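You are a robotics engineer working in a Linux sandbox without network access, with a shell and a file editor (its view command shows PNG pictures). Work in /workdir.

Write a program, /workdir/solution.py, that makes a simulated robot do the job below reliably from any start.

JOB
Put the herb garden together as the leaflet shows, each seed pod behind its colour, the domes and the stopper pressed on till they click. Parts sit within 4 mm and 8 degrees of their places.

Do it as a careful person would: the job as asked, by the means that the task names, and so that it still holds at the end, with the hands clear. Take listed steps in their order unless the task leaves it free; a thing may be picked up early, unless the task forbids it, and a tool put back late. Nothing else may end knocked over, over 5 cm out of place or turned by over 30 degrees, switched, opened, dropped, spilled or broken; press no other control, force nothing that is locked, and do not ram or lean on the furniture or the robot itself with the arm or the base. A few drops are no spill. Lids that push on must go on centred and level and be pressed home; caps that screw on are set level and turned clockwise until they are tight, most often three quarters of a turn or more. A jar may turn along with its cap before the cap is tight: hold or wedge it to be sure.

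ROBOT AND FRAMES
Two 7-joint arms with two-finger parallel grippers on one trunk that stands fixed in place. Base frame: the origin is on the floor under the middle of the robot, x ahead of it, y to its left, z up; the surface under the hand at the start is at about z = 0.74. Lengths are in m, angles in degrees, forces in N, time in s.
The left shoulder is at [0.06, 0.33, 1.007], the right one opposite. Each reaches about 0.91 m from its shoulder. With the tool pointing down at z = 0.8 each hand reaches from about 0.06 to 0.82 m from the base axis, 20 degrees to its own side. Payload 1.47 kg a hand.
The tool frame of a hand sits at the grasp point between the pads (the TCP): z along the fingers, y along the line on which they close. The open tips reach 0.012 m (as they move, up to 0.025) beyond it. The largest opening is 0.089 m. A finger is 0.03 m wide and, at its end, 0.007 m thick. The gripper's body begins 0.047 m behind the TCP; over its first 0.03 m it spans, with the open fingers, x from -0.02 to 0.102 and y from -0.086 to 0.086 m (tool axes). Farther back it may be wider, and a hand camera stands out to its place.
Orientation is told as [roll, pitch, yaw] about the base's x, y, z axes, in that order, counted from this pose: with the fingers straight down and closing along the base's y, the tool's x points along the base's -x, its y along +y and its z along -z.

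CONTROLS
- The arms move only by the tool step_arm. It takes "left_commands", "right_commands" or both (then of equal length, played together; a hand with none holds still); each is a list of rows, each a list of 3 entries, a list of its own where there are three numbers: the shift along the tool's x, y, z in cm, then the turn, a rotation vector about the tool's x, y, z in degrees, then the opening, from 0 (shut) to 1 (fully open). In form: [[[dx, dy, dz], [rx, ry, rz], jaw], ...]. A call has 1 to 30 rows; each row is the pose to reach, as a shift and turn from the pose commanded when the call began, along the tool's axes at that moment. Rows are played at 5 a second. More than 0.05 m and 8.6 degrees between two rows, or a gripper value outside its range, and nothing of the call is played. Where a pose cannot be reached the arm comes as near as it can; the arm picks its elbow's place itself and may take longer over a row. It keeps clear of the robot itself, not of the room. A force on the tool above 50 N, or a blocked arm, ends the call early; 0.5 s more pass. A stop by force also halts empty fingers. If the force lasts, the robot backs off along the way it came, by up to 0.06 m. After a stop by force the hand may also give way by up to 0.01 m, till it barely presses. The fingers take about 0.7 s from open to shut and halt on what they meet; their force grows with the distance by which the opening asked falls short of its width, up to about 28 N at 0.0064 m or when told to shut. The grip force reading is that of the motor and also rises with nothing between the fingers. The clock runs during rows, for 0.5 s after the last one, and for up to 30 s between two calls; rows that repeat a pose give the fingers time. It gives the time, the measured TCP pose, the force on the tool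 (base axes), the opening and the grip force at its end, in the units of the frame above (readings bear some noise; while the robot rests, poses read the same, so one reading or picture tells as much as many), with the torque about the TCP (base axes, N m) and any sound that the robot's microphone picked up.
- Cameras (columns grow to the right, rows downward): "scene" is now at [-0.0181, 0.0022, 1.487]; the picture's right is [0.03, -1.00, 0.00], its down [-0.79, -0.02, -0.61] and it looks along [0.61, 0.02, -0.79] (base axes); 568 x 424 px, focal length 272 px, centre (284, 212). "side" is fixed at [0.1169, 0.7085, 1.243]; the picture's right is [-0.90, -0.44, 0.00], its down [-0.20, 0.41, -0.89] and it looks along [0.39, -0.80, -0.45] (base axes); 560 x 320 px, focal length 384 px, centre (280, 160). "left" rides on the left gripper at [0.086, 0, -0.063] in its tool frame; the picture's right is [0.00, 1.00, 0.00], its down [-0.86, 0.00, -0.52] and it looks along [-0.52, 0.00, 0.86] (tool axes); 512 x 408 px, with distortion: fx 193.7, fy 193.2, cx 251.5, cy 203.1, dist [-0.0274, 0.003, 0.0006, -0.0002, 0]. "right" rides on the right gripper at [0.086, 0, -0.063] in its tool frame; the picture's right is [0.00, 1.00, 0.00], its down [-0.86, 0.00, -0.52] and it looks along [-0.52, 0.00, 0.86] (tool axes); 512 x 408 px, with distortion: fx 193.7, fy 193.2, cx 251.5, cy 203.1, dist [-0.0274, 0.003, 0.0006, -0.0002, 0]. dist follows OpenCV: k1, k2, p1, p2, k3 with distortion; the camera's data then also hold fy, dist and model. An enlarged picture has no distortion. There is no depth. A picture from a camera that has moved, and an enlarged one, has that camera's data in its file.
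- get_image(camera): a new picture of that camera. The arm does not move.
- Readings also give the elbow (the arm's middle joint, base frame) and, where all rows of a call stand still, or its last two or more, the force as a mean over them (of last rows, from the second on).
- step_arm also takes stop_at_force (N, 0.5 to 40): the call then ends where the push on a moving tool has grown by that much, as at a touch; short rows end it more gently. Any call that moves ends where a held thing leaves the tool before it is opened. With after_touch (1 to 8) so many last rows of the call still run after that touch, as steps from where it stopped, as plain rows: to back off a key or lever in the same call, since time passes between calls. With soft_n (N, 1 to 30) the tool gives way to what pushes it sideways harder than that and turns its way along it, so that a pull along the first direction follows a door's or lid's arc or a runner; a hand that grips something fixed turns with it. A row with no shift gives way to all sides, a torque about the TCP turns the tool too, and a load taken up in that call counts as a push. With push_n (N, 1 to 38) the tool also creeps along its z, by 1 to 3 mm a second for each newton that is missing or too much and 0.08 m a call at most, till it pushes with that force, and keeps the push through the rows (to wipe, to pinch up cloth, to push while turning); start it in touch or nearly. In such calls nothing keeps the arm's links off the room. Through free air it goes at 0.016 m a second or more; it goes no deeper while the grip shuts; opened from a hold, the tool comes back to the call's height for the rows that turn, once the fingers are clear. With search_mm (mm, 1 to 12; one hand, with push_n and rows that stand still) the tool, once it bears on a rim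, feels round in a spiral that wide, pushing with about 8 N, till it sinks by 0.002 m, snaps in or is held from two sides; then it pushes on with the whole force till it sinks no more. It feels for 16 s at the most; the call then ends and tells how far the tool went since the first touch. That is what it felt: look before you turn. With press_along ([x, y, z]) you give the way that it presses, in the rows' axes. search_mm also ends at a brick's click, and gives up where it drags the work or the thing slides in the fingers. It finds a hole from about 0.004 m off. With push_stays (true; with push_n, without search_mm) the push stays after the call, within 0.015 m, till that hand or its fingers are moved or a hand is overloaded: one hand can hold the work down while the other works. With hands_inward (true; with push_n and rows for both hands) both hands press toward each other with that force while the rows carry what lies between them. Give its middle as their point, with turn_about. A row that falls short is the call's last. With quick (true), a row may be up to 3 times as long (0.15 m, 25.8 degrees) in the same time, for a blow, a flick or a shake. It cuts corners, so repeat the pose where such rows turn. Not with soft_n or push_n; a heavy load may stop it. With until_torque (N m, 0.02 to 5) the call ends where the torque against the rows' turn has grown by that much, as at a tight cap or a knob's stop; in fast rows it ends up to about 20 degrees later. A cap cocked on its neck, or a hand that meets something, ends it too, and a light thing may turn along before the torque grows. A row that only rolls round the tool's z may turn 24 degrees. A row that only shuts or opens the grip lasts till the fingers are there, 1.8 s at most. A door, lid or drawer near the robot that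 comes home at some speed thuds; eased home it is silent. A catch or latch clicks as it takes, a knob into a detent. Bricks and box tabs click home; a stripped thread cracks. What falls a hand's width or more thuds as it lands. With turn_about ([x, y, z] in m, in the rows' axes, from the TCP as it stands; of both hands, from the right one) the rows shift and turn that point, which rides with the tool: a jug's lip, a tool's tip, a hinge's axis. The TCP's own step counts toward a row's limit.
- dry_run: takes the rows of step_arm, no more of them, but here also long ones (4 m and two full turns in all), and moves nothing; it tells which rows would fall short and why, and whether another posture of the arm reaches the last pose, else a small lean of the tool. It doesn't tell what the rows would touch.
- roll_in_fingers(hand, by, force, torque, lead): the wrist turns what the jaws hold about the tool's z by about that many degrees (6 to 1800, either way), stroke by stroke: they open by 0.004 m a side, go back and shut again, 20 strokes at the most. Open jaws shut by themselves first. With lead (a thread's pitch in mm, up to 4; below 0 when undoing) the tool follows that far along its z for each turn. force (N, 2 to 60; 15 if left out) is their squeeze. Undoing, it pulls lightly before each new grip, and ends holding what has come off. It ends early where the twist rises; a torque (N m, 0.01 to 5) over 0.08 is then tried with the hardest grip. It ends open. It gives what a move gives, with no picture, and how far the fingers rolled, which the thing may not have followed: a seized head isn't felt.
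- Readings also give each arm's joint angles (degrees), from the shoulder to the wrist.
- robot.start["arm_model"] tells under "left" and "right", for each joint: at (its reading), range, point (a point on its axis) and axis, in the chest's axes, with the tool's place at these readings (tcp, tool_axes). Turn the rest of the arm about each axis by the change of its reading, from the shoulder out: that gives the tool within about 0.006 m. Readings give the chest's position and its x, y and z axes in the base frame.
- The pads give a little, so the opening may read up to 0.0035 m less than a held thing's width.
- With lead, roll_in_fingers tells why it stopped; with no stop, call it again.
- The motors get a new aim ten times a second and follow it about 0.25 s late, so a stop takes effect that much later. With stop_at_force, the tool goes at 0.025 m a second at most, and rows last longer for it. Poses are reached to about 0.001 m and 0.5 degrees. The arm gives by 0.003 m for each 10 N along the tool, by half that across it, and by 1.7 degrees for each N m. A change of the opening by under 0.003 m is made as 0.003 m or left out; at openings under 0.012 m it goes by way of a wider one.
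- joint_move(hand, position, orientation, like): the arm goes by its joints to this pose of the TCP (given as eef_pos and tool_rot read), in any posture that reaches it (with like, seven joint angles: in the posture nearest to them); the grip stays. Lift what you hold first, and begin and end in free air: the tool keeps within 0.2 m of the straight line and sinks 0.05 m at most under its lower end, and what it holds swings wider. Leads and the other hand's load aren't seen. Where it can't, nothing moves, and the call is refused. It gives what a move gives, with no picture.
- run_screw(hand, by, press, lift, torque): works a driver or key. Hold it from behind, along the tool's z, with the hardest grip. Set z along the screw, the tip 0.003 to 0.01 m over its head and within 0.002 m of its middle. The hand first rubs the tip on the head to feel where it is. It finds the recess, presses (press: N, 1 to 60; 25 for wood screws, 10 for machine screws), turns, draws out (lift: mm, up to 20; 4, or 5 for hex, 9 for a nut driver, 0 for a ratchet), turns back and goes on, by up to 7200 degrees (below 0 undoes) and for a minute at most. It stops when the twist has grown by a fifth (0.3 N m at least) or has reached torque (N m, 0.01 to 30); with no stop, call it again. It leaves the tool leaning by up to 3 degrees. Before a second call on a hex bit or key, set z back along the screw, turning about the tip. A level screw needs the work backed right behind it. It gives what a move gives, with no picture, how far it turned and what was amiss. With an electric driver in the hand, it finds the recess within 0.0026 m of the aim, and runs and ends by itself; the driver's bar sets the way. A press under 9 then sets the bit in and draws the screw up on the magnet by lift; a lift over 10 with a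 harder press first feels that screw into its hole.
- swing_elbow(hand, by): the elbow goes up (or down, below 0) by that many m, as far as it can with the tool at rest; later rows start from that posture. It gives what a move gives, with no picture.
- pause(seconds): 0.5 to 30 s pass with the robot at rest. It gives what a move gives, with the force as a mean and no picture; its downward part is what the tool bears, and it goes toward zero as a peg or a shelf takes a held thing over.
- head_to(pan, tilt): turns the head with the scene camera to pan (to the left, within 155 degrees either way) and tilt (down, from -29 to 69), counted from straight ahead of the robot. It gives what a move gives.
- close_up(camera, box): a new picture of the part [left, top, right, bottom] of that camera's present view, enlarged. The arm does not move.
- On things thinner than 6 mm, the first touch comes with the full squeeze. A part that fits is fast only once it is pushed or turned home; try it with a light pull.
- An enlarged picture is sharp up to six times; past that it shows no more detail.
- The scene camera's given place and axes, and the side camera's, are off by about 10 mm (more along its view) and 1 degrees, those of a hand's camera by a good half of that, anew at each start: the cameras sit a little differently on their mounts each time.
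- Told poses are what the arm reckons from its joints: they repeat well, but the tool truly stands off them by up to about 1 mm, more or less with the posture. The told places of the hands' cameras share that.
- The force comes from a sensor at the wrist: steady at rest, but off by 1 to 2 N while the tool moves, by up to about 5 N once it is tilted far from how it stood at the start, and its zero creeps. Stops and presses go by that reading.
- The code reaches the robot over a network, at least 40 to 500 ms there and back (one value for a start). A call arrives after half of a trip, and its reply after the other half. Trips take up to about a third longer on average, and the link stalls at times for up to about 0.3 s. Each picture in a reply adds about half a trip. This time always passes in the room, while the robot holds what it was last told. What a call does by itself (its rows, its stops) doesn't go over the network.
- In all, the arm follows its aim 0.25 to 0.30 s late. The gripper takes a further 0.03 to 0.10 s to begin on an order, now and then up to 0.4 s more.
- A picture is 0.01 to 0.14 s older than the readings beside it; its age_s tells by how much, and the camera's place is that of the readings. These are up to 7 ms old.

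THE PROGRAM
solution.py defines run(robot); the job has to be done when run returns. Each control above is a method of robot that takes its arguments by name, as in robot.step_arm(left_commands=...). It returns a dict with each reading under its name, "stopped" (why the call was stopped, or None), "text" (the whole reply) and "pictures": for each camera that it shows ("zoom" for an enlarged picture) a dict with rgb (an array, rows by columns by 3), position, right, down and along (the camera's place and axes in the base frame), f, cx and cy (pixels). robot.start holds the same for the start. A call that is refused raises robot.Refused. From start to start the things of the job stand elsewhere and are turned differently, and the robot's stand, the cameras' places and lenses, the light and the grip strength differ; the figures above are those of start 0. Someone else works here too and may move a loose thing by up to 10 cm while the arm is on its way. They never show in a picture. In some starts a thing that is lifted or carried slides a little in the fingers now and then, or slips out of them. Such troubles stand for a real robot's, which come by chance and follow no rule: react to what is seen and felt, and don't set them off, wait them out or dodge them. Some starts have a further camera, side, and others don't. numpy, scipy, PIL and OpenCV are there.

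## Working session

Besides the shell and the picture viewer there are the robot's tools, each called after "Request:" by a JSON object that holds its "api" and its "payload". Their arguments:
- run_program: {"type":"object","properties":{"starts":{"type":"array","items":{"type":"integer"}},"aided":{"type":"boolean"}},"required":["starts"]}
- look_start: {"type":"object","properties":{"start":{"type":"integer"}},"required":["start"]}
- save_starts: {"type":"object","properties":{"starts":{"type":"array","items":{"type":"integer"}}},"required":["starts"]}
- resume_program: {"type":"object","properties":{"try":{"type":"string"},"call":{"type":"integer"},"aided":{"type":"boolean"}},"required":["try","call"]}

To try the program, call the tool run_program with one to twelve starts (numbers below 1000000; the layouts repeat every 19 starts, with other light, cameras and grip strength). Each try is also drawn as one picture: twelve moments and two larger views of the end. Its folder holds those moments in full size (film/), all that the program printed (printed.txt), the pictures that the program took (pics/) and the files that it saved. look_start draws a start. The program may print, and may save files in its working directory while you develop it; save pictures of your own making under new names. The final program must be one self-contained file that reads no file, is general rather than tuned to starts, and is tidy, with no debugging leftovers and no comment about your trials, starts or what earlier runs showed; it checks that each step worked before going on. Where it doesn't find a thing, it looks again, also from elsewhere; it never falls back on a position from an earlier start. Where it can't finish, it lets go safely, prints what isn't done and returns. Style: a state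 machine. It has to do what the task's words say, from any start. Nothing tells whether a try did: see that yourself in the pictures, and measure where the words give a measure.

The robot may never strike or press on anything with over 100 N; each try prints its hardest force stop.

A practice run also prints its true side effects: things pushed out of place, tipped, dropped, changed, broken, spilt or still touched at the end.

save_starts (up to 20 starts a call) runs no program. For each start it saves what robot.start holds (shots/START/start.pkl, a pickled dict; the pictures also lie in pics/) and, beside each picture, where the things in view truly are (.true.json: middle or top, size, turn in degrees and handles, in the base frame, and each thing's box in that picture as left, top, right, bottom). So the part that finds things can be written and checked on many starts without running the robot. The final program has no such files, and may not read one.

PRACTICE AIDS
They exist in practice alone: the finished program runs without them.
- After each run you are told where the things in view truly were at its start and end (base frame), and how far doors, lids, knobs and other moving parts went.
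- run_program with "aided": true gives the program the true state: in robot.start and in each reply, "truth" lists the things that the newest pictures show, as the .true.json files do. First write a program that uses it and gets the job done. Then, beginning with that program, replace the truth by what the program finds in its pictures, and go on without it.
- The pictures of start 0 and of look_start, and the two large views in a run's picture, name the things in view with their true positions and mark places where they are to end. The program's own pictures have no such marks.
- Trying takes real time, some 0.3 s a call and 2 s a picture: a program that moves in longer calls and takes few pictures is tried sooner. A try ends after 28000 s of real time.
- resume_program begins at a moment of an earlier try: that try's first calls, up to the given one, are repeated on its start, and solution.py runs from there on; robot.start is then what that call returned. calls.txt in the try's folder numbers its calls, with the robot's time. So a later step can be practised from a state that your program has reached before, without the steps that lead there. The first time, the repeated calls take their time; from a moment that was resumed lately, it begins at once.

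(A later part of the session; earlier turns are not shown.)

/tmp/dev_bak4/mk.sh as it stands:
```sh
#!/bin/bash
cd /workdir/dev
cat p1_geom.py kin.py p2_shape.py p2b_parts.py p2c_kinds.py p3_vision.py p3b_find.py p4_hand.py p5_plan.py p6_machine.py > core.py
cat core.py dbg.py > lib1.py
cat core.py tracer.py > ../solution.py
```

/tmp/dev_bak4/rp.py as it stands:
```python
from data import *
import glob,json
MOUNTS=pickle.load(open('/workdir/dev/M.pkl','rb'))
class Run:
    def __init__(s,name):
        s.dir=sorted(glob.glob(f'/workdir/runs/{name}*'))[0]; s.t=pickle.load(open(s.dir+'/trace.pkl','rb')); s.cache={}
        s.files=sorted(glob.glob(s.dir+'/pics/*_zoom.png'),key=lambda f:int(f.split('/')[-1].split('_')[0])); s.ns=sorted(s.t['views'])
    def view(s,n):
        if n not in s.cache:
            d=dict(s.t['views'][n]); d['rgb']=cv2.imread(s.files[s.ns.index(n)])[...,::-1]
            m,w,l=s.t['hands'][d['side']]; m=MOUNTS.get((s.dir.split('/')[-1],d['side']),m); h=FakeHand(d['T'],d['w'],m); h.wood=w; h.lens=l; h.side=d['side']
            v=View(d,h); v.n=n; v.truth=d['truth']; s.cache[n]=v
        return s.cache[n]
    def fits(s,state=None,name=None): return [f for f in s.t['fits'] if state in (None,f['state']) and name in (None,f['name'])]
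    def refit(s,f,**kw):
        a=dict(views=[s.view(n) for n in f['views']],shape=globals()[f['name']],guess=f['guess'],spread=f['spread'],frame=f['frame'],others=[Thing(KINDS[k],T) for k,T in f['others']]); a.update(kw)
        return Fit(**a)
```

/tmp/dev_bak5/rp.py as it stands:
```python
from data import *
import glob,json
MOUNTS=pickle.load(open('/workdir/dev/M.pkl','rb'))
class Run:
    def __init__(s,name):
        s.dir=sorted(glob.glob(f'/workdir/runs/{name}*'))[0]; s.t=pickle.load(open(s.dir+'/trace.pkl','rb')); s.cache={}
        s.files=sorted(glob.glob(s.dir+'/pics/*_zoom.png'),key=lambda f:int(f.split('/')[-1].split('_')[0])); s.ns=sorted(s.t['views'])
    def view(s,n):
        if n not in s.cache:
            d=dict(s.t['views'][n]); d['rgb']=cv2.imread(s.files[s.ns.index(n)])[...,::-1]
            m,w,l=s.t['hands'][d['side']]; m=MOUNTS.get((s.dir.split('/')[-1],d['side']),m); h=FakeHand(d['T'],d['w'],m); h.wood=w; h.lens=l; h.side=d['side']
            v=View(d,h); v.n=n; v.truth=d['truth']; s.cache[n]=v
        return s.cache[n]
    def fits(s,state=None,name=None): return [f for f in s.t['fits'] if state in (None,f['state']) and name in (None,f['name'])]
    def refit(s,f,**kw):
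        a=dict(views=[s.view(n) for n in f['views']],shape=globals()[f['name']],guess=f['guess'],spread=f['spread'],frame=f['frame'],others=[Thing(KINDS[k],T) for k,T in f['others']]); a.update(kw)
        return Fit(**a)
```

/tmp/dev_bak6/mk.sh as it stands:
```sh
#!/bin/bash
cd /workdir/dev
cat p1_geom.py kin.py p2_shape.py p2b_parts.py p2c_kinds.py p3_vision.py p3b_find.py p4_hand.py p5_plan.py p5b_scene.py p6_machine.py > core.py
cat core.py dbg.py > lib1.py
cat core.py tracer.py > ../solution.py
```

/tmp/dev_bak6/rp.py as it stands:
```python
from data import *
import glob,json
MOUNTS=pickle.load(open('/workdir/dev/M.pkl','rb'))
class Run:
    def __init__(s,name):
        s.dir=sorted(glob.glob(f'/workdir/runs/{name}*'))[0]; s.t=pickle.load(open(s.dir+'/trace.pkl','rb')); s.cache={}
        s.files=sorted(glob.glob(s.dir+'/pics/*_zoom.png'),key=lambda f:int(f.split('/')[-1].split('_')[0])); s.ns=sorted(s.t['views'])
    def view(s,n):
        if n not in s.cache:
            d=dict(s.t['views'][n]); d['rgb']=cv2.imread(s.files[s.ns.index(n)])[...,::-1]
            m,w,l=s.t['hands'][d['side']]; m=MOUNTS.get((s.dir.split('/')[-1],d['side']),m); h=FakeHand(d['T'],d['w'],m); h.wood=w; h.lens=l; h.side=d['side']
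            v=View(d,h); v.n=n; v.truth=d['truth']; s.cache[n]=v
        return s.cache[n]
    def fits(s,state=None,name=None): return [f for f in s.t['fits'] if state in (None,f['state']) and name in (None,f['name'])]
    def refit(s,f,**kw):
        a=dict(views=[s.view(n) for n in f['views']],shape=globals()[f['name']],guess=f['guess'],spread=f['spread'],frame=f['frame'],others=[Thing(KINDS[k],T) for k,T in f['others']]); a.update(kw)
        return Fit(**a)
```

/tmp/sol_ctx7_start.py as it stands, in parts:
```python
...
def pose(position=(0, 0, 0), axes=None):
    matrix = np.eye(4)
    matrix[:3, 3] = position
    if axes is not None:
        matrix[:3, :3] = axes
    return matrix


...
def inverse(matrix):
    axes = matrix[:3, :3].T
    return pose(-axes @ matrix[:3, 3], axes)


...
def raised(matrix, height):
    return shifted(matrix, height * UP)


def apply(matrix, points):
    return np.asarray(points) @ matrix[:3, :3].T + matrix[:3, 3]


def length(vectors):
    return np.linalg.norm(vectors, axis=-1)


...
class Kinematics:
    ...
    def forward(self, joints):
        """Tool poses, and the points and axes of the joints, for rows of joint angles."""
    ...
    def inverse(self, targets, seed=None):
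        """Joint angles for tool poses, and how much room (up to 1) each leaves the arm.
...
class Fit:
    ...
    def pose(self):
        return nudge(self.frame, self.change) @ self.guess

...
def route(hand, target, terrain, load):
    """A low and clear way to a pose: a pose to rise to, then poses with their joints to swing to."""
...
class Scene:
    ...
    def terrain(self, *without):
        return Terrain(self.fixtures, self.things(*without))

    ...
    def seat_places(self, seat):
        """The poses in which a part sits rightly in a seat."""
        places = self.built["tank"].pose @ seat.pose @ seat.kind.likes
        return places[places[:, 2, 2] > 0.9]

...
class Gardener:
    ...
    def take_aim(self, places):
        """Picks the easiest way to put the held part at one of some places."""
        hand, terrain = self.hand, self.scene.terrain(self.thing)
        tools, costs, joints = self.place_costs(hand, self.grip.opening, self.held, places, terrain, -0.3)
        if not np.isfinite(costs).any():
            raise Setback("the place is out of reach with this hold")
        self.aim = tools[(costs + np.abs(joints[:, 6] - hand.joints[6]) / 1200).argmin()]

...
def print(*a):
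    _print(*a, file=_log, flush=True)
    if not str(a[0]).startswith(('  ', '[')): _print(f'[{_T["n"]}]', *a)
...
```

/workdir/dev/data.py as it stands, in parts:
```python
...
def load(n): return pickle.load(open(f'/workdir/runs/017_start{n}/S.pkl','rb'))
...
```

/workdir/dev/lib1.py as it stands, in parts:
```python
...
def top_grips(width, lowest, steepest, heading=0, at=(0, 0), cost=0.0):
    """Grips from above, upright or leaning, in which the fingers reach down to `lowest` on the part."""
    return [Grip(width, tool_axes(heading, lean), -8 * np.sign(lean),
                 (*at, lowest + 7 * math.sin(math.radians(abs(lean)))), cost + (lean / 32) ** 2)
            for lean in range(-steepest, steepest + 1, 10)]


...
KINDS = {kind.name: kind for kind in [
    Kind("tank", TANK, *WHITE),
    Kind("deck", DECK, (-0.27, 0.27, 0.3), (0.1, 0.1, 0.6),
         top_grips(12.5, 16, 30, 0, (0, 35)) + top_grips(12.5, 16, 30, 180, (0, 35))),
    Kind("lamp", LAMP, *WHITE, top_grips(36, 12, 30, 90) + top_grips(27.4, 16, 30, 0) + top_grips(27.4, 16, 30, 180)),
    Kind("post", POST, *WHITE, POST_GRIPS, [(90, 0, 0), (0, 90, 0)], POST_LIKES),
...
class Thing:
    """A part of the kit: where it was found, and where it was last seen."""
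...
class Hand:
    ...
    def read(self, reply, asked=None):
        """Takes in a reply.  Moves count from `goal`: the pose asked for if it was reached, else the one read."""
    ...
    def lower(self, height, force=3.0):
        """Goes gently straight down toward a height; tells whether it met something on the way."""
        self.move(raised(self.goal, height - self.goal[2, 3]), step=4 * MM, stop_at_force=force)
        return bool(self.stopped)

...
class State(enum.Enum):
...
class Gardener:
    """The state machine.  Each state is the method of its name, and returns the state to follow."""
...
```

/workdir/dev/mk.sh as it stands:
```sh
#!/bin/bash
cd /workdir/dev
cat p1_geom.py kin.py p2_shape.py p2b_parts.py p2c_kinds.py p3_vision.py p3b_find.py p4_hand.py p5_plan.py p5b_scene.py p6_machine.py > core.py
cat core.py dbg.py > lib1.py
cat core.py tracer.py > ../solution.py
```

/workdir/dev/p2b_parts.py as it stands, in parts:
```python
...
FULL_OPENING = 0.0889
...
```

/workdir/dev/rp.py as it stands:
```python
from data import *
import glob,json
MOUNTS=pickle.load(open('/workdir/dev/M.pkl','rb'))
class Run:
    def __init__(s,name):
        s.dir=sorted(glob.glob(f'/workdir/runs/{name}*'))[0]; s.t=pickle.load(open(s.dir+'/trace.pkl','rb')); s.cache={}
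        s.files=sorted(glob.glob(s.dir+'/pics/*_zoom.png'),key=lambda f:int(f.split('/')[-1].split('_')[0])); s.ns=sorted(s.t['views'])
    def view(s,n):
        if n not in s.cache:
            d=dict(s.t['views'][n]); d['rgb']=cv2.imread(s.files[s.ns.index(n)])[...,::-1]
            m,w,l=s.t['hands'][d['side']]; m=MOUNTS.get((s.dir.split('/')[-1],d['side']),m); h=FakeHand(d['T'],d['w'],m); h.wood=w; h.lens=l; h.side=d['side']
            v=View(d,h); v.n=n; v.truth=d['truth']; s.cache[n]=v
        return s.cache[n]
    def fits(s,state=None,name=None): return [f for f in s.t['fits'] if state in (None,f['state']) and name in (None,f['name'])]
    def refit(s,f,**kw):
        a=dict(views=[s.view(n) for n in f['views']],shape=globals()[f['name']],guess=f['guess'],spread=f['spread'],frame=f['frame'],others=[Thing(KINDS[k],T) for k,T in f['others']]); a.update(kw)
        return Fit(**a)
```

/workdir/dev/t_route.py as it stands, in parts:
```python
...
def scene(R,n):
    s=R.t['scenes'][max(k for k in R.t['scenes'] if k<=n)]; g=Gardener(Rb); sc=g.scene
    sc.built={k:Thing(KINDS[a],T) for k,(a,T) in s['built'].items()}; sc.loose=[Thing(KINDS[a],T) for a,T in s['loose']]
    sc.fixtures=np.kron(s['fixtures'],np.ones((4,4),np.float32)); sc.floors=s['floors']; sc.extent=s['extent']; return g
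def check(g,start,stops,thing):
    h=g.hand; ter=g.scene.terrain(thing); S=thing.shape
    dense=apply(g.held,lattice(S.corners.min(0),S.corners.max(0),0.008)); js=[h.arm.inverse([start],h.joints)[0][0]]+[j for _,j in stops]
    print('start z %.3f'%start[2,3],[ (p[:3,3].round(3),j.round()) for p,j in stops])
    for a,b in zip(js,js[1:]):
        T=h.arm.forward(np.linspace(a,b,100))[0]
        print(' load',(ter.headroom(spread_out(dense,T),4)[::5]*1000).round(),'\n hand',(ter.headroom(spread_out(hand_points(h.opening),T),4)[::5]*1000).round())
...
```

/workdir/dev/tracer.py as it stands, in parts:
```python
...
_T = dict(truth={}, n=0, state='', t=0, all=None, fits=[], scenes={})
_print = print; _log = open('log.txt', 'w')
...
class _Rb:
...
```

Request:
{"api": "resume_program", "payload": {"try": "029_start32", "call": 134, "aided": true}}

```text
start 32: the program ran to its end; ended at 288 s after 0 calls; force stops 0; side effects: garden basket2 is still touched; picture: runs/031_start32/film.png
truly, at the start (base frame, m): herb garden tank middle [0.523, -0.053, 0.775], turned 35.0 degrees; filter cartridge middle [0.648, 0.331, 0.77], turned -89.0 degrees; grow deck middle [0.537, 0.197, 0.76], turned 1.0 degrees; net basket middle [0.421, 0.329, 0.766], turned -89.0 degrees; basil seed pod middle [0.401, -0.403, 0.772], turned -88.0 degrees; net basket middle [0.497, 0.329, 0.766], turned -89.0 degrees; chive seed pod middle [0.396, -0.278, 0.772], turned -88.0 degrees; net basket middle [0.573, 0.33, 0.766], turned -89.0 degrees; thyme seed pod middle [0.398, -0.34, 0.772], turned -88.0 degrees; lamp post middle [0.526, -0.48, 0.752], turned -88.0 degrees; grow lamp middle [0.552, -0.388, 0.761], turned -178.0 degrees; sprouting dome middle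 [0.64, -0.265, 0.761], turned -88.0 degrees; sprouting dome middle [0.563, -0.268, 0.761], turned -88.0 degrees; sprouting dome middle [0.473, -0.272, 0.761], turned -88.0 degrees; filler stopper middle [0.472, -0.428, 0.755], turned -88.0 degrees; brown parts tray middle [0.521, -0.368, 0.747], turned -88.0 degrees
truly, at the end (base frame, m): herb garden tank middle [0.524, -0.052, 0.775], turned 35.0 degrees; filter cartridge middle [0.489, -0.068, 0.773], turned -145.0 degrees; grow deck middle [0.531, -0.063, 0.818], turned 35.0 degrees; net basket middle [0.421, 0.329, 0.766], turned -89.0 degrees; basil seed pod middle [0.401, -0.403, 0.772], turned -88.0 degrees; net basket middle [0.497, 0.329, 0.766], turned -89.0 degrees; chive seed pod middle [0.396, -0.278, 0.772], turned -88.0 degrees; net basket middle [0.573, 0.33, 0.898], turned -90.0 degrees; thyme seed pod middle [0.398, -0.34, 0.772], turned -88.0 degrees; lamp post middle [0.526, -0.48, 0.752], turned -88.0 degrees; grow lamp middle [0.552, -0.388, 0.761], turned -178.0 degrees; sprouting dome middle [0.64, -0.265, 0.761], turned -88.0 degrees; sprouting dome middle [0.563, -0.268, 0.761], turned -88.0 degrees; sprouting dome middle [0.473, -0.272, 0.761], turned -88.0 degrees; filler stopper middle [0.472, -0.428, 0.755], turned -88.0 degrees; brown parts tray middle [0.537, 0.252, 0.747], turned -89.0 degrees
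{'stopped': None, 'time_s': 287.4, 'left_eef_pos': [0.5727, 0.3301, 0.9371], 'left_tool_rot': [-0.2, -0.1, 165.0], 'left_force': [0.8, -0.3, -0.6], 'left_moment': [0.07, 0.11, -0.01], 'left_grip_width': 0.0372, 'left_grip_force': 28.0, 'left_joint angles': [0.4, 9.6, -0.4, 110.2, -0.1, 60.2, -14.9], 'left_elbow': [0.161, 0.3302, 1.287], "left joints allow a turn about the tool's z of": [160.0, -190.0]}
time_s: 287.4
left_eef_pos: [0.5727, 0.3301, 0.9371]
left_tool_rot: [-0.2, -0.1, 165.0]
left_force: [0.8, -0.3, -0.6]
left_moment: [0.07, 0.11, -0.01]
left_grip_width: 0.0372
left_grip_force: 28.0
left_joint angles: [0.4, 9.6, -0.4, 110.2, -0.1, 60.2, -14.9]
left_elbow: [0.161, 0.3302, 1.287]
right_eef_pos: [0.3501, -0.45, 1.0999]
right_tool_rot: [0.0, 0.0, 180.0]
right_force: [-0.1, 0.0, -0.1]
right_moment: [0.01, -0.01, 0.01]
right_grip_width: 0.0888
right_grip_force: 0.1
right_joint angles: [-21.9, -31.4, -0.5, 123.9, -0.2, 87.4, -22.2]
right_elbow: [-0.0398, -0.2899, 1.2839]
left joints allow a turn about the tool's z of: [160.0, -190.0]
chest position: [0.0, -0.0001, 1.007]
chest axes: [[1.0, 0.0, -0.0001], [0.0, 1.0, 0.0], [0.0001, 0.0, 1.0]]
head pan, tilt: [-9.9, 54.6]
```

```bash
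cd /workdir/dev; cat > t_r32.py <<'E'
from t_route import *
R=Run('029_start32')
for n,sn,nm in ((131,125,'basil basket'),(179,173,'chive basket')):
    g=scene(R,sn); h=g.hand=g.hands[0]; f=[f for f in R.t['fits'] if f['n']==n][0]; T=R.t['views'][n]['T']
    g.thing=min(g.scene.loose,key=lambda t:length(t.pose[:3,3]-f['pose'][:3,3])); g.held=inverse(T)@f['pose']; g.seat=[s for s in g.scene.seats if s.name==nm][0]; g.grip=KINDS['basket'].grips[2]
    h.pose=raised(T,0.02); h.joints=h.arm.inverse([h.pose])[0][0]; h.opening=0.037; g.take_aim(g.scene.seat_places(g.seat))
    st,stops=route(h,raised(g.aim,0.068),g.scene.terrain(g.thing),apply(g.held,KINDS["basket"].box))
    check(g,st,stops,g.thing)
    js=np.linspace(h.arm.inverse([st],h.joints)[0][0],stops[-1][1],11); print(h.arm.forward(js)[0][:,:3,3].round(3).tolist()); print(js[[0,-1]].round())
E
python t_r32.py; sed -n 180,186p ../runs/029_start32/calls.txt
```

```text
start z 0.937 [(array([ 0.47, -0.11,  0.94]), array([ 47.,  28.,  -0.,  84.,  -0.,  68., -23.]))]
 load [135. 136. 136. 137. 137. 137. 138. 138. 138. 138. 138. 138.  63.  63.  45.  45.  44.  44.  43.  61.] 
 hand [171. 172. 173. 173. 174. 174. 174. 174. 172. 172. 172. 172. 100. 100.  81.  81.  81.  80.  98.  97.]
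[[0.572, 0.33, 0.937], [0.581, 0.287, 0.938], [0.586, 0.243, 0.939], [0.587, 0.198, 0.939], [0.583, 0.152, 0.94], [0.576, 0.106, 0.94], [0.564, 0.06, 0.94], [0.548, 0.014, 0.939], [0.528, -0.03, 0.939], [0.503, -0.073, 0.938], [0.474, -0.114, 0.937]]
[[  0.  10.  -0. 110.  -0.  60. -15.]
 [ 47.  28.  -0.  84.  -0.  68. -23.]]
start z 0.937 [(array([ 0.54, -0.07,  0.94]), array([ 40.,  32.,  -0.,  78.,  -0.,  70., -15.]))]
 load [135. 140. 145. 149. 153. 156. 158. 160. 161. 162. 162. 162. 161. 159. 157.  80.  77.  55.  51.  46.] 
 hand [172. 178. 182. 187. 190. 193. 196. 197. 199. 199. 196. 196. 195. 193. 191. 117.  96.  92.  88. 101.]
[[0.421, 0.328, 0.937], [0.449, 0.301, 0.947], [0.474, 0.27, 0.955], [0.497, 0.235, 0.961], [0.516, 0.197, 0.964], [0.532, 0.156, 0.965], [0.543, 0.113, 0.963], [0.549, 0.068, 0.96], [0.55, 0.022, 0.954], [0.546, -0.025, 0.947], [0.537, -0.072, 0.937]]
[[  0. -19.   0. 141.  -0.  58. -14.]
 [ 40.  32.  -0.  78.  -0.  70. -15.]]
180 379.7 s step_arm
181 381.9 s step_arm
182 383.7 s step_arm
183 386.4 s joint_move
184 388.4 s step_arm
185 390.4 s step_arm
186 393.3 s joint_move
```

```bash
cd /workdir/dev; ./mk.sh; cat > e23.py <<'E'
from rp import *
import sys
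for d in sorted(glob.glob('/workdir/runs/0[2-9]*_start*')):
    if not any(d.split('/')[-1].startswith(p) for p in sys.argv[1:]): continue
    try: t=pickle.load(open(d+'/trace.pkl','rb'))
    except Exception: continue
    out=[]; cnt=0; last=None
    for f in t['fits']:
        if f['state']=='grasp': last=f['name']; first=True; g=f['n']
        if f['state'] in('align','feel') and f['name']==last and f['n']!=globals().get('seen'):
            seen=f['n']; T=t['views'][f['n']]['T']
            fs=[h for h in t['fits'] if h['n']==f['n'] and h['name']==last]; h=max(fs,key=lambda h:h['q'])
            mid=globals()[last].middle; dd=(apply(h['pose'],mid)-apply(h['guess'],mid))*1000
            cnt+=first
            if length(dd)>2.2: out.append(f"#{cnt} {last}@{f['n']}{'' if first else '(late)'} {dd.round(1).tolist()}")
            first=False
    print(d.split('/')[-1],cnt,*out)
E
python e23.py 021 023 025 026 029
```

```text
021_start0 0
021_start1 0
021_start14 0
021_start2 0
021_start3 0
021_start4 0
021_start5 0
021_start6 0
023_start10 0
023_start18 0
023_start7 0
025_start14 13 #13 POST@376 [-1.4, 2.4, -4.9]
025_start7 14 #13 POST@357 [-0.3, -2.2, 2.0]
026_start14 14 #13 POST@371 [0.3, -0.6, 3.4] #13 POST@390(late) [0.8, -0.6, 3.2] #13 POST@405(late) [-0.3, -0.6, 2.8] #13 POST@422(late) [0.3, 0.2, 3.3] #13 POST@452(late) [-0.9, -0.9, -2.8] #13 POST@455(late) [1.2, -0.3, 2.0] #14 LAMP@538(late) [1.7, -0.9, 3.3]
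026_start20 12
026_start25 14 #13 POST@388 [0.4, 0.1, -2.3]
026_start27 16 #13 POST@366 [-0.0, 0.0, 4.4] #13 POST@381(late) [0.6, -1.2, 3.9] #13 POST@392(late) [-0.3, -1.2, 2.8] #13 POST@397(late) [0.0, -0.0, 3.8] #13 POST@399(late) [-0.2, -0.0, 7.6] #13 POST@409(late) [-0.3, -0.6, 2.2] #13 POST@426(late) [0.0, -0.8, 2.2] #13 POST@428(late) [-0.3, -0.3, -4.7] #15 LAMP@518 [1.7, -0.6, -1.5] #15 LAMP@521(late) [-3.2, -0.2, -4.6]
026_start30 9 #4 DECK@298(late) [-0.3, 0.2, -3.1] #6 DECK@415(late) [0.1, 0.4, -3.6] #8 DECK@557(late) [0.1, -0.3, -2.6] #9 DECK@624 [0.0, -1.0, -4.3]
026_start31 14 #2 DECK@130 [-0.4, 0.0, -6.1] #14 LAMP@418(late) [-0.5, 1.4, 1.8]
026_start32 15 #13 POST@428(late) [-0.1, 0.8, 2.1] #13 POST@440(late) [-1.1, 0.3, 2.1] #13 POST@443(late) [-0.3, -0.2, -4.0] #15 LAMP@582 [0.7, -0.1, -3.7]
026_start34 15 #11 DOME@333 [-1.1, -0.6, 2.9] #13 POST@411(late) [0.5, 0.2, -2.9] #13 POST@414(late) [0.1, -0.9, 3.2] #13 POST@430(late) [0.2, -0.8, 2.8] #15 LAMP@598 [-1.4, 1.5, -4.0]
029_start14 14 #13 POST@400 [-0.2, -0.8, 3.7] #13 POST@405(late) [-0.0, -0.7, 2.7]
029_start20 14 #13 POST@347 [-0.5, -0.2, 3.4] #13 POST@352(late) [-0.2, -0.7, -2.2] #13 POST@371(late) [0.3, 1.1, 2.4] #13 POST@376(late) [-0.2, -1.0, -2.9] #13 POST@379(late) [-0.1, 0.5, 2.4] #13 POST@381(late) [-0.4, 0.5, 2.4] #13 POST@383(late) [-0.4, 0.4, 2.5]
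029_start27 14 #14 LAMP@400 [-0.2, -5.2, -13.5] #14 LAMP@403(late) [0.2, 3.0, -3.4] #14 LAMP@405(late) [-0.9, 1.6, -7.4] #14 LAMP@416(late) [0.5, 1.2, -2.7]
029_start30 14 #11 DOME@309 [0.4, 0.4, 6.1] #13 POST@369 [0.6, -0.5, 2.6] #13 POST@374(late) [-0.7, -0.8, 2.5] #14 LAMP@402 [0.9, -1.0, -6.6]
029_start32 3
029_start34 14 #13 POST@391(late) [-0.3, -0.7, 2.7]
029_start36 14 #13 POST@385 [0.0, 0.7, -2.1] #13 POST@390(late) [-0.3, 0.6, -3.2] #13 POST@395(late) [-0.1, 1.0, -2.0]
029_start40 14 #2 DECK@129(late) [-0.1, 0.2, -4.0] #12 STOPPER@354 [-0.3, 0.4, -4.0] #13 POST@385 [0.4, 0.8, -2.7] #13 POST@395(late) [-0.6, -0.6, 3.1]
```

```bash
cd /workdir/dev; cat > mk.sh <<'E'
#!/bin/bash
cd /workdir/dev
cat p1_geom.py kin.py p2_shape.py p2b_parts.py p2c_kinds.py p3_vision.py p3b_find.py p4_hand.py p5_plan.py p5b_scene.py p6_machine.py > core.py
cat core.py dbg.py > lib1.py
cat core.py tracer.py "$@" > ../solution.py
E
cat > resume.py <<'E'

# ======== resume harness (development only): call resumed(robot, RUN, CALL) -> Gardener at a CHOOSE moment ========
def resumed(robot, run_name, call):
    tr = pickle.load(open(f'/workdir/runs/{run_name}/trace.pkl', 'rb'))
    rb = _Rb(robot); rb.start = pickle.load(open('/workdir/shots/0/start.pkl', 'rb'))
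    g = Gardener(rb); _T['g'] = g; _T['n'] = call - 1
    r = rb.pause(seconds=0.5)
    for h in g.hands:
        h.mount, h.wood, h.lens = tr['hands'][h.side]; h.calibrated = True; h.read(r); h.jaw = min(h.opening, FULL_OPENING)
    s = tr['scenes'][call]; sc = g.scene
    sc.built = {k: Thing(KINDS[a], T) for k, (a, T) in s['built'].items()}; sc.loose = [Thing(KINDS[a], T) for a, T in s['loose']]
    sc.fixtures = np.kron(s['fixtures'], np.ones((4, 4), np.float32)); sc.floors = s['floors']; sc.extent = s['extent']
    g.hand = [h for h in g.hands if h.side == s['hand']][0]
    return g
def run_from(g, state, until=None):
    try:
        while state is not State.DONE:
            if until and until(g, state): return state
            if g.setbacks >= g.PATIENCE: state = State.FINISH
            try: state = getattr(g, state.name.lower())()
            except (Setback, g.robot.Refused) as problem:
                print(f"{g.seat.name if g.seat else 'start'}: {problem}")
                g.failed, g.setbacks = state, g.setbacks + 1
                state = State.DONE if state is State.FINISH else State.RECOVER
    finally:
        pickle.dump(dict(fits=_T['fits'], scenes=_T['scenes'], views=_T['views'], hands={h.side: (h.mount, h.wood, h.lens) for h in g.hands}), open('trace.pkl', 'wb'))
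E
cat > x_flange.py <<'E'
def run(robot):
    g = resumed(robot, '029_start32', 125)
    KINDS['basket'].grips = top_grips(44.5, 22, 0)
    for s in g.scene.seats:
        if s.kind.name == 'basket': s.pose = raised(s.pose, 0.014); s.depth -= 0.014
    run_from(g, State.CHOOSE, lambda g, s: s is State.INSERT or s is State.SURVEY)
    _print(open('log.txt').read())
E
./mk.sh resume.py x_flange.py; cat ed.py
```

```text
def sub(f,*pairs):
    s=open(f).read()
    for a,b in zip(pairs[::2],pairs[1::2]):
        assert a in s,(f,a); s=s.replace(a,b)
    open(f,'w').write(s)
```

Request:
{"api": "resume_program", "payload": {"try": "029_start32", "call": 124, "aided": true}}

```text
start 32: the program ran to its end; ended at 297 s after 16 calls; force stops 0; side effects: garden basket2 is still touched; picture: runs/032_start32/film.png
truly, at the start (base frame, m): herb garden tank middle [0.523, -0.053, 0.775], turned 35.0 degrees; filter cartridge middle [0.648, 0.331, 0.77], turned -89.0 degrees; grow deck middle [0.537, 0.197, 0.76], turned 1.0 degrees; net basket middle [0.421, 0.329, 0.766], turned -89.0 degrees; basil seed pod middle [0.401, -0.403, 0.772], turned -88.0 degrees; net basket middle [0.497, 0.329, 0.766], turned -89.0 degrees; chive seed pod middle [0.396, -0.278, 0.772], turned -88.0 degrees; net basket middle [0.573, 0.33, 0.766], turned -89.0 degrees; thyme seed pod middle [0.398, -0.34, 0.772], turned -88.0 degrees; lamp post middle [0.526, -0.48, 0.752], turned -88.0 degrees; grow lamp middle [0.552, -0.388, 0.761], turned -178.0 degrees; sprouting dome middle [0.64, -0.265, 0.761], turned -88.0 degrees; sprouting dome middle [0.563, -0.268, 0.761], turned -88.0 degrees; sprouting dome middle [0.473, -0.272, 0.761], turned -88.0 degrees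; filler stopper middle [0.472, -0.428, 0.755], turned -88.0 degrees; brown parts tray middle [0.521, -0.368, 0.747], turned -88.0 degrees
truly, at the end (base frame, m): herb garden tank middle [0.524, -0.052, 0.775], turned 35.0 degrees; filter cartridge middle [0.489, -0.068, 0.773], turned -145.0 degrees; grow deck middle [0.531, -0.063, 0.818], turned 35.0 degrees; net basket middle [0.421, 0.329, 0.766], turned -89.0 degrees; basil seed pod middle [0.401, -0.403, 0.772], turned -88.0 degrees; net basket middle [0.497, 0.329, 0.766], turned -89.0 degrees; chive seed pod middle [0.396, -0.278, 0.772], turned -88.0 degrees; net basket middle [0.475, -0.114, 0.842], turned -145.0 degrees; thyme seed pod middle [0.398, -0.34, 0.772], turned -88.0 degrees; lamp post middle [0.526, -0.48, 0.752], turned -88.0 degrees; grow lamp middle [0.552, -0.388, 0.761], turned -178.0 degrees; sprouting dome middle [0.64, -0.265, 0.761], turned -88.0 degrees; sprouting dome middle [0.563, -0.268, 0.761], turned -88.0 degrees; sprouting dome middle [0.473, -0.272, 0.761], turned -88.0 degrees; filler stopper middle [0.472, -0.428, 0.755], turned -88.0 degrees; brown parts tray middle [0.521, -0.368, 0.747], turned -88.0 degrees
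[125 268s cpu1] choose
  == basil basket left at [572.68 330.51 765.58] heading -15 lean 0
    128 approach BASKET  q0.53 n322 d[ 0.03 -0.48 -0.    0.    0.    0.  ]
    128 approach BASKET  q0.53 n320 d[-0.02 -0.46 -0.02  0.03  0.14  0.  ]
    128 approach BASKET  q0.24 n145 d[-3.73  2.85  0.07  0.    0.    0.  ]
    130 grasp    lower False -> -0.5 F[ 0.1  0.1 -0.1]
    131 grasp    BASKET  q0.45 n333 d[ 0.19 -0.22  0.57  0.    0.    0.  ]
    131 grasp    BASKET  q0.49 n331 d[-0.26 -0.12  0.48  0.19  0.75  0.  ]
    131 grasp    BASKET  q0.23 n166 d[-2.16 -1.3   1.08  0.    0.    0.  ]
    133 grasp    lift True dF[ 0.1 -0.2 -0.1]
    call 133 width 43.1
    call 136 place heading -70 lean 0 [ 46.  30.   2.  88.  -1.  62. -22.]
    137 align    BASKET  q0.48 n305 d[ 0.8  -0.03  5.53  0.06 -0.04  0.  ]
    137 align    BASKET  q0.48 n305 d[ 0.74 -0.03  5.2   0.09 -0.59  0.01]
    137 align    DECK    q0.72 n311 d[ 0.66 -0.22  0.13 -0.    0.    0.28]
    140 align    BASKET  q0.52 n344 d[ 0.16 -0.28  0.14  0.08  0.03 -0.01]
    140 align    BASKET  q0.52 n347 d[ 0.13 -0.27 -0.14  0.14 -0.36 -0.02]
    140 align    DECK    q0.69 n464 d[ 0.57 -0.22  0.05  0.    0.    0.25]
```

```bash
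cd /workdir
cd runs; for d in 029_start{14,20,27,30,34,36,40}; do echo "--- $d"; sed -n '/== lamp/,$p' $d/log.txt | grep -v "approach\|grasp    LAMP" | cut -c1-130 | grep -E "insert|check|==|:"; done
```

```text
--- 029_start14
  == lamp right at [ 643.1  -283.84  761.35] heading -4 lean 20
    438 insert   lower True -> 6.9 F[ 0.1 -0.6  0. ]
    441 check    LAMP    q0.64 n157 d[-1.37  0.96  0.04 -2.14 -0.47 -0.02]
    441 check    LAMP    q0.66 n157 d[-1.18  1.16  0.84 -2.82 -0.56  0.07]
--- 029_start20
  == lamp right at [ 562.62 -202.29  762.36] heading 5 lean -20
    408 insert   lower True -> 6.7 F[ 0.4 -0.7  1.3]
    411 check    LAMP    q0.74 n197 d[ 0.5  -2.49 -0.03  2.37  0.4   0.54]
    411 check    LAMP    q0.74 n198 d[ 0.41 -2.54  0.17  2.55  0.39  0.62]
--- 029_start27
  == lamp right at [ 561.46 -416.56  761.64] heading -82 lean 0
    409 insert   lower True -> 24.0 F[-0.2  0.2 -0.7]
    411 insert   press 5 idle[-0.3 -0.4 -1.2] moved[-0.2  0.6 -1.1] F[-0.2  0.6 -0.3]
    412 insert   lift True dF[0.2 1.3 0. ]
lamp: the part does not go in
    423 insert   lower True -> 6.5 F[-0.5 -0.3  0.8]
    426 check    LAMP    q0.72 n176 d[ 0.72  3.14 -0.68 -1.78  0.43  0.29]
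    426 check    LAMP    q0.74 n175 d[ 0.79  3.47 -1.09 -1.66  0.38  0.33]
--- 029_start30
  == lamp right at [ 558.16 -297.07  762.19] heading 0 lean 0
    407 insert   lower True -> 5.7 F[-0.4 -0.9  0.3]
    410 check    LAMP    q0.69 n182 d[ 1.47  0.81 -0.14 -1.68  1.7  -0.22]
    410 check    LAMP    q0.71 n184 d[ 1.81  0.39  1.02 -2.08  2.23 -0.12]
--- 029_start34
  == lamp right at [ 621.37 -314.79  761.73] heading -88 lean 10
lamp: the part is not where it was
  == lamp right at [ 561.1  -238.35  762.72] heading 4 lean -10
    439 insert   lower True -> 7.0 F[-0.3 -0.2 -0.4]
    442 check    LAMP    q0.78 n191 d[ 0.04 -2.54  0.1   2.38  0.41  0.12]
    442 check    LAMP    q0.77 n192 d[-0.07 -2.58  0.64  2.76  0.46  0.18]
--- 029_start36
  == lamp right at [ 561.75 -246.39  761.47] heading -0 lean -20
    429 insert   lower True -> 6.3 F[-1.4 -0.4 -0.4]
    432 check    LAMP    q0.72 n198 d[-0.53 -2.29 -0.74  2.25 -0.26  0.45]
    432 check    LAMP    q0.73 n198 d[-0.45 -2.46 -0.81  2.38 -0.28  0.44]
--- 029_start40
  == lamp right at [ 560.5  -246.75  762.2 ] heading -0 lean 0
    426 insert   lower True -> 17.2 F[ 0.3 -0.2 -1.2]
    428 insert   press 5 idle[ 0.7 -0.1 -1.3] moved[ 0.3 -0.1 -4.9] F[-0.5  0.2  0.5]
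    429 insert   lower True -> 12.0 F[ 0.   0.3 -0.3]
    431 insert   press 5 idle[ 0.7 -0.1 -1.3] moved[ 0.1  0.  -2.8] F[0.4 0.1 0.3]
    434 check    LAMP    q0.77 n171 d[ 0.53  2.08  1.02 -1.81 -0.12  0.59]
    434 check    LAMP    q0.78 n169 d[ 0.62  2.07  1.31 -1.98  0.03  0.66]
```

```bash
cd /workdir/runs; for d in 029_start{27,36}; do echo "--- $d"; sed -n '/== post/,$p' $d/log.txt | grep -v "approach\|grasp    LAMP\|grasp    POST" | cut -c1-130; done
```

```text
--- 029_start27
  == post right at [ 544.02 -511.17  752.  ] heading 8 lean 30
    361 grasp    lower False -> 0.7 F[-0.8  0.5  1.5]
    364 grasp    lift True dF[ 0.3  0.1 -0.7]
    call 364 width 23.9
refused joint_move it found no way there; nothing moved
    call 368 place heading -97 lean -60 [  3.   9.   5. 121.  73.  60.  59.]
    369 feel     POST    q0.60 n108 d[ 0.   -0.64 -1.1  -0.13  0.    0.  ]
    369 feel     POST    q0.63 n106 d[ 0.   -0.39  1.86 -0.02 -2.1   0.01]
    369 feel     TANK    q0.63 n137 d[-2.29 -2.77  0.    0.    0.   -1.2 ]
    371 feel     lower True -> 14.7 F[-1.3 -1.5  6.5]
    374 align    POST    q0.61 n109 d[ 0.    0.13 -0.09  0.18  0.    0.01]
    374 align    POST    q0.69 n108 d[ 0.    0.02  1.62  0.41 -1.19  0.01]
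    374 align    TANK    q0.65 n158 d[-1.98 -2.82  0.    0.    0.   -1.2 ]
    377 align    POST    q0.82 n95 d[ 0.   -0.1   0.22 -0.09  0.   -0.01]
    377 align    POST    q0.83 n95 d[ 0.    0.07  0.77 -0.18 -0.41 -0.02]
    377 align    TANK    q0.53 n273 d[-2.15 -1.33  0.    0.    0.   -1.46]
    379 align    POST    q0.80 n95 d[ 0.   -0.09  0.11 -0.05  0.   -0.01]
    379 align    POST    q0.82 n94 d[ 0.   -0.01  0.72 -0.08 -0.45 -0.04]
    379 align    TANK    q0.56 n424 d[-2.08 -1.17  0.   -0.    0.   -1.55]
    381 insert   lower True -> 47.9 F[-1.4 -1.3  5.4]
    383 insert   press 5 idle[-1.5 -1.3  5.4] moved[  0.6   0.  -11.5] F[-1.3 -1.3  5.3]
    384 insert   lower True -> 8.9 F[-1.2 -1.3  6.1]
    387 check    POST    q0.77 n107 d[-0.13 -0.69 -0.91  1.4  -0.01 -0.05]
    387 check    POST    q0.77 n108 d[-0.05 -0.69 -1.17  1.69 -0.04 -0.5 ]
[387 630s cpu73] choose
  == lamp right at [ 561.46 -416.56  761.64] heading -82 lean 0
    393 grasp    lower False -> 0.1 F[-0.5 -0.3  0.1]
    396 grasp    lift True dF[ 0.1  0.1 -1.4]
    call 396 width 36.0
    call 399 place heading -99 lean 1 [ 28.  18.   0.  83.  -1.  80. 128.]
    400 align    LAMP    q0.40 n151 d[ 8.32  0.97 -6.56 -0.02  0.01  0.06]
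    400 align    LAMP    q0.41 n130 d[ 4.49  0.38 -7.13 -0.22 -8.09 -0.35]
    400 align    POST    q0.77 n69 d[ 0.07  0.34 -0.08  0.39  0.01 -0.01]
    403 align    LAMP    q0.51 n167 d[-2.56 -0.6  -6.56 -0.09  0.01 -0.16]
    403 align    LAMP    q0.57 n164 d[-2.43 -0.37 -6.24 -0.    4.38 -0.1 ]
    403 align    POST    q0.72 n202 d[ 0.29 -0.24  1.43 -0.99  0.17  0.16]
    405 align    LAMP    q0.56 n164 d[ 0.27 -0.03 -0.07 -0.01 -0.03 -0.23]
    405 align    LAMP    q0.76 n155 d[-3.31 -1.08 -3.45 -0.19 -6.03  0.02]
    405 align    POST    q0.58 n312 d[ 0.23 -0.3   0.   -0.49  0.23  0.04]
    407 align    LAMP    q0.80 n144 d[ 0.02  0.03  0.03 -0.02 -0.08  0.03]
    407 align    LAMP    q0.80 n145 d[ 0.    0.06  0.04 -0.09 -0.14  0.05]
    407 align    POST    q0.62 n452 d[-0.05 -1.39 -0.    0.03  0.06  0.12]
    409 insert   lower True -> 24.0 F[-0.2  0.2 -0.7]
    411 insert   press 5 idle[-0.3 -0.4 -1.2] moved[-0.2  0.6 -1.1] F[-0.2  0.6 -0.3]
    412 insert   lift True dF[0.2 1.3 0. ]
lamp: the part does not go in
[412 670s cpu76] recover
    call 415 place heading -99 lean -1 [ 28.  17.   0.  82.   0.  81. 127.]
    416 align    LAMP    q0.47 n144 d[-2.37  0.07 -3.84  0.15 -0.09 -0.05]
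    416 align    LAMP    q0.73 n137 d[-2.1   0.15 -0.89  0.26 -2.51 -0.09]
    416 align    POST    q0.72 n81 d[ 0.15  0.23 -0.16  0.34 -0.12  0.01]
    419 align    LAMP    q0.84 n124 d[ 0.77 -0.32  0.48 -0.05  0.06 -0.07]
    419 align    LAMP    q0.85 n128 d[ 1.04 -0.3   0.51 -0.12  0.67 -0.09]
    419 align    POST    q0.70 n178 d[-0.19 -2.04  0.01  0.25 -0.13  0.04]
    421 align    LAMP    q0.83 n127 d[ 0.09  0.25 -0.08 -0.01  0.01 -0.01]
    421 align    LAMP    q0.84 n127 d[ 0.14  0.24 -0.07  0.01  0.11  0.  ]
    421 align    POST    q0.64 n265 d[-0.05 -1.68 -0.    0.1  -0.16  0.04]
    423 insert   lower True -> 6.5 F[-0.5 -0.3  0.8]
    426 check    LAMP    q0.72 n176 d[ 0.72  3.14 -0.68 -1.78  0.43  0.29]
    426 check    LAMP    q0.74 n175 d[ 0.79  3.47 -1.09 -1.66  0.38  0.33]
[426 686s cpu77] choose
[426 686s cpu77] finish
The herb garden is put together.
--- 029_start36
  == post right at [ 531.51 -336.79  752.  ] heading 0 lean 45
    378 grasp    lower False -> 0.2 F[-3.9 -1.2 -1.6]
    381 grasp    lift True dF[ 0.5  0.1 -0.4]
    call 381 width 24.1
    call 384 place heading -87 lean -45 [27. 22.  9. 98. 51. 46. 89.]
    385 feel     POST    q0.64 n105 d[ 0.    0.16  2.38 -0.08  0.   -0.01]
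    385 feel     POST    q0.71 n108 d[ 0.    0.09 -2.41 -0.11  1.5  -0.03]
    385 feel     TANK    q0.77 n90 d[-0.55 -1.43  0.    0.    0.    0.54]
    387 feel     lower True -> 11.5 F[-1.1  1.4 -2.7]
    390 feel     POST    q0.63 n108 d[ 0.   -0.03 -0.71 -0.11  0.    0.01]
    390 feel     POST    q0.76 n107 d[ 0.   -0.16 -3.5  -0.14  1.4   0.04]
    390 feel     TANK    q0.73 n73 d[-0.67 -2.1   0.    0.    0.    0.57]
    392 feel     lower True -> 11.5 F[-1.2  1.3 -2.1]
    395 feel     POST    q0.58 n107 d[ 0.    0.25 -0.44  0.    0.    0.01]
    395 feel     POST    q0.68 n107 d[ 0.    0.01 -2.44 -0.12  2.3   0.01]
    395 feel     TANK    q0.77 n90 d[-0.65 -1.03  0.    0.    0.    0.52]
    397 feel     lower True -> 13.2 F[-0.9  1.4 -2.1]
    400 align    POST    q0.73 n107 d[ 0.    0.48 -0.42 -0.07  0.   -0.01]
    400 align    POST    q0.77 n108 d[ 0.    0.44 -1.94 -0.06  0.74 -0.  ]
    400 align    TANK    q0.79 n74 d[-0.44 -1.7   0.    0.    0.    0.4 ]
    403 align    POST    q0.82 n132 d[ 0.   -0.14 -0.42  0.06  0.    0.02]
    403 align    POST    q0.90 n135 d[ 0.   -0.31 -2.09  0.12  0.81  0.05]
    403 align    TANK    q0.76 n145 d[-0.7  -1.29  0.    0.   -0.    0.8 ]
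    405 align    POST    q0.83 n132 d[ 0.    0.17 -0.39 -0.    0.   -0.  ]
    405 align    POST    q0.88 n134 d[-0.    0.07 -1.67  0.03  0.63  0.02]
    405 align    TANK    q0.75 n246 d[-0.72 -1.29  0.    0.    0.    0.88]
    407 insert   lower True -> 5.5 F[-1.   2.  -2.3]
    410 check    POST    q0.67 n122 d[ 0.13  0.13  1.24 -1.36 -0.15 -0.01]
    410 check    POST    q0.71 n123 d[ 0.28 -1.6   1.42 -2.18 -0.22  0.1 ]
[410 668s cpu82] choose
  == lamp right at [ 561.75 -246.39  761.47] heading -0 lean -20
    416 grasp    lower False -> 0.3 F[1.2 0.  0. ]
    419 grasp    lift True dF[-0.1 -0.1 -1.2]
    call 419 width 26.6
    call 423 place heading -176 lean -20 [  51.   29.   -2.   71.  -15.   67. -130.]
    424 align    LAMP    q0.64 n195 d[-0.06  0.65  0.19  0.09  0.03  0.41]
    424 align    LAMP    q0.69 n195 d[-0.08  0.48 -0.13  0.27  0.46  0.78]
    424 align    POST    q0.74 n88 d[-0.03 -0.14 -0.09  0.06 -0.17  0.05]
    427 align    LAMP    q0.80 n233 d[-0.59 -0.08 -0.16  0.1   0.14 -0.52]
    427 align    LAMP    q0.80 n233 d[-0.69 -0.2  -0.53  0.06  1.37 -0.27]
    427 align    POST    q0.81 n146 d[ 0.69 -0.11  0.    0.09 -0.12  0.07]
    429 insert   lower True -> 6.3 F[-1.4 -0.4 -0.4]
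    432 check    LAMP    q0.72 n198 d[-0.53 -2.29 -0.74  2.25 -0.26  0.45]
    432 check    LAMP    q0.73 n198 d[-0.45 -2.46 -0.81  2.38 -0.28  0.44]
[432 703s cpu84] choose
[432 703s cpu84] finish
The herb garden is put together.
```

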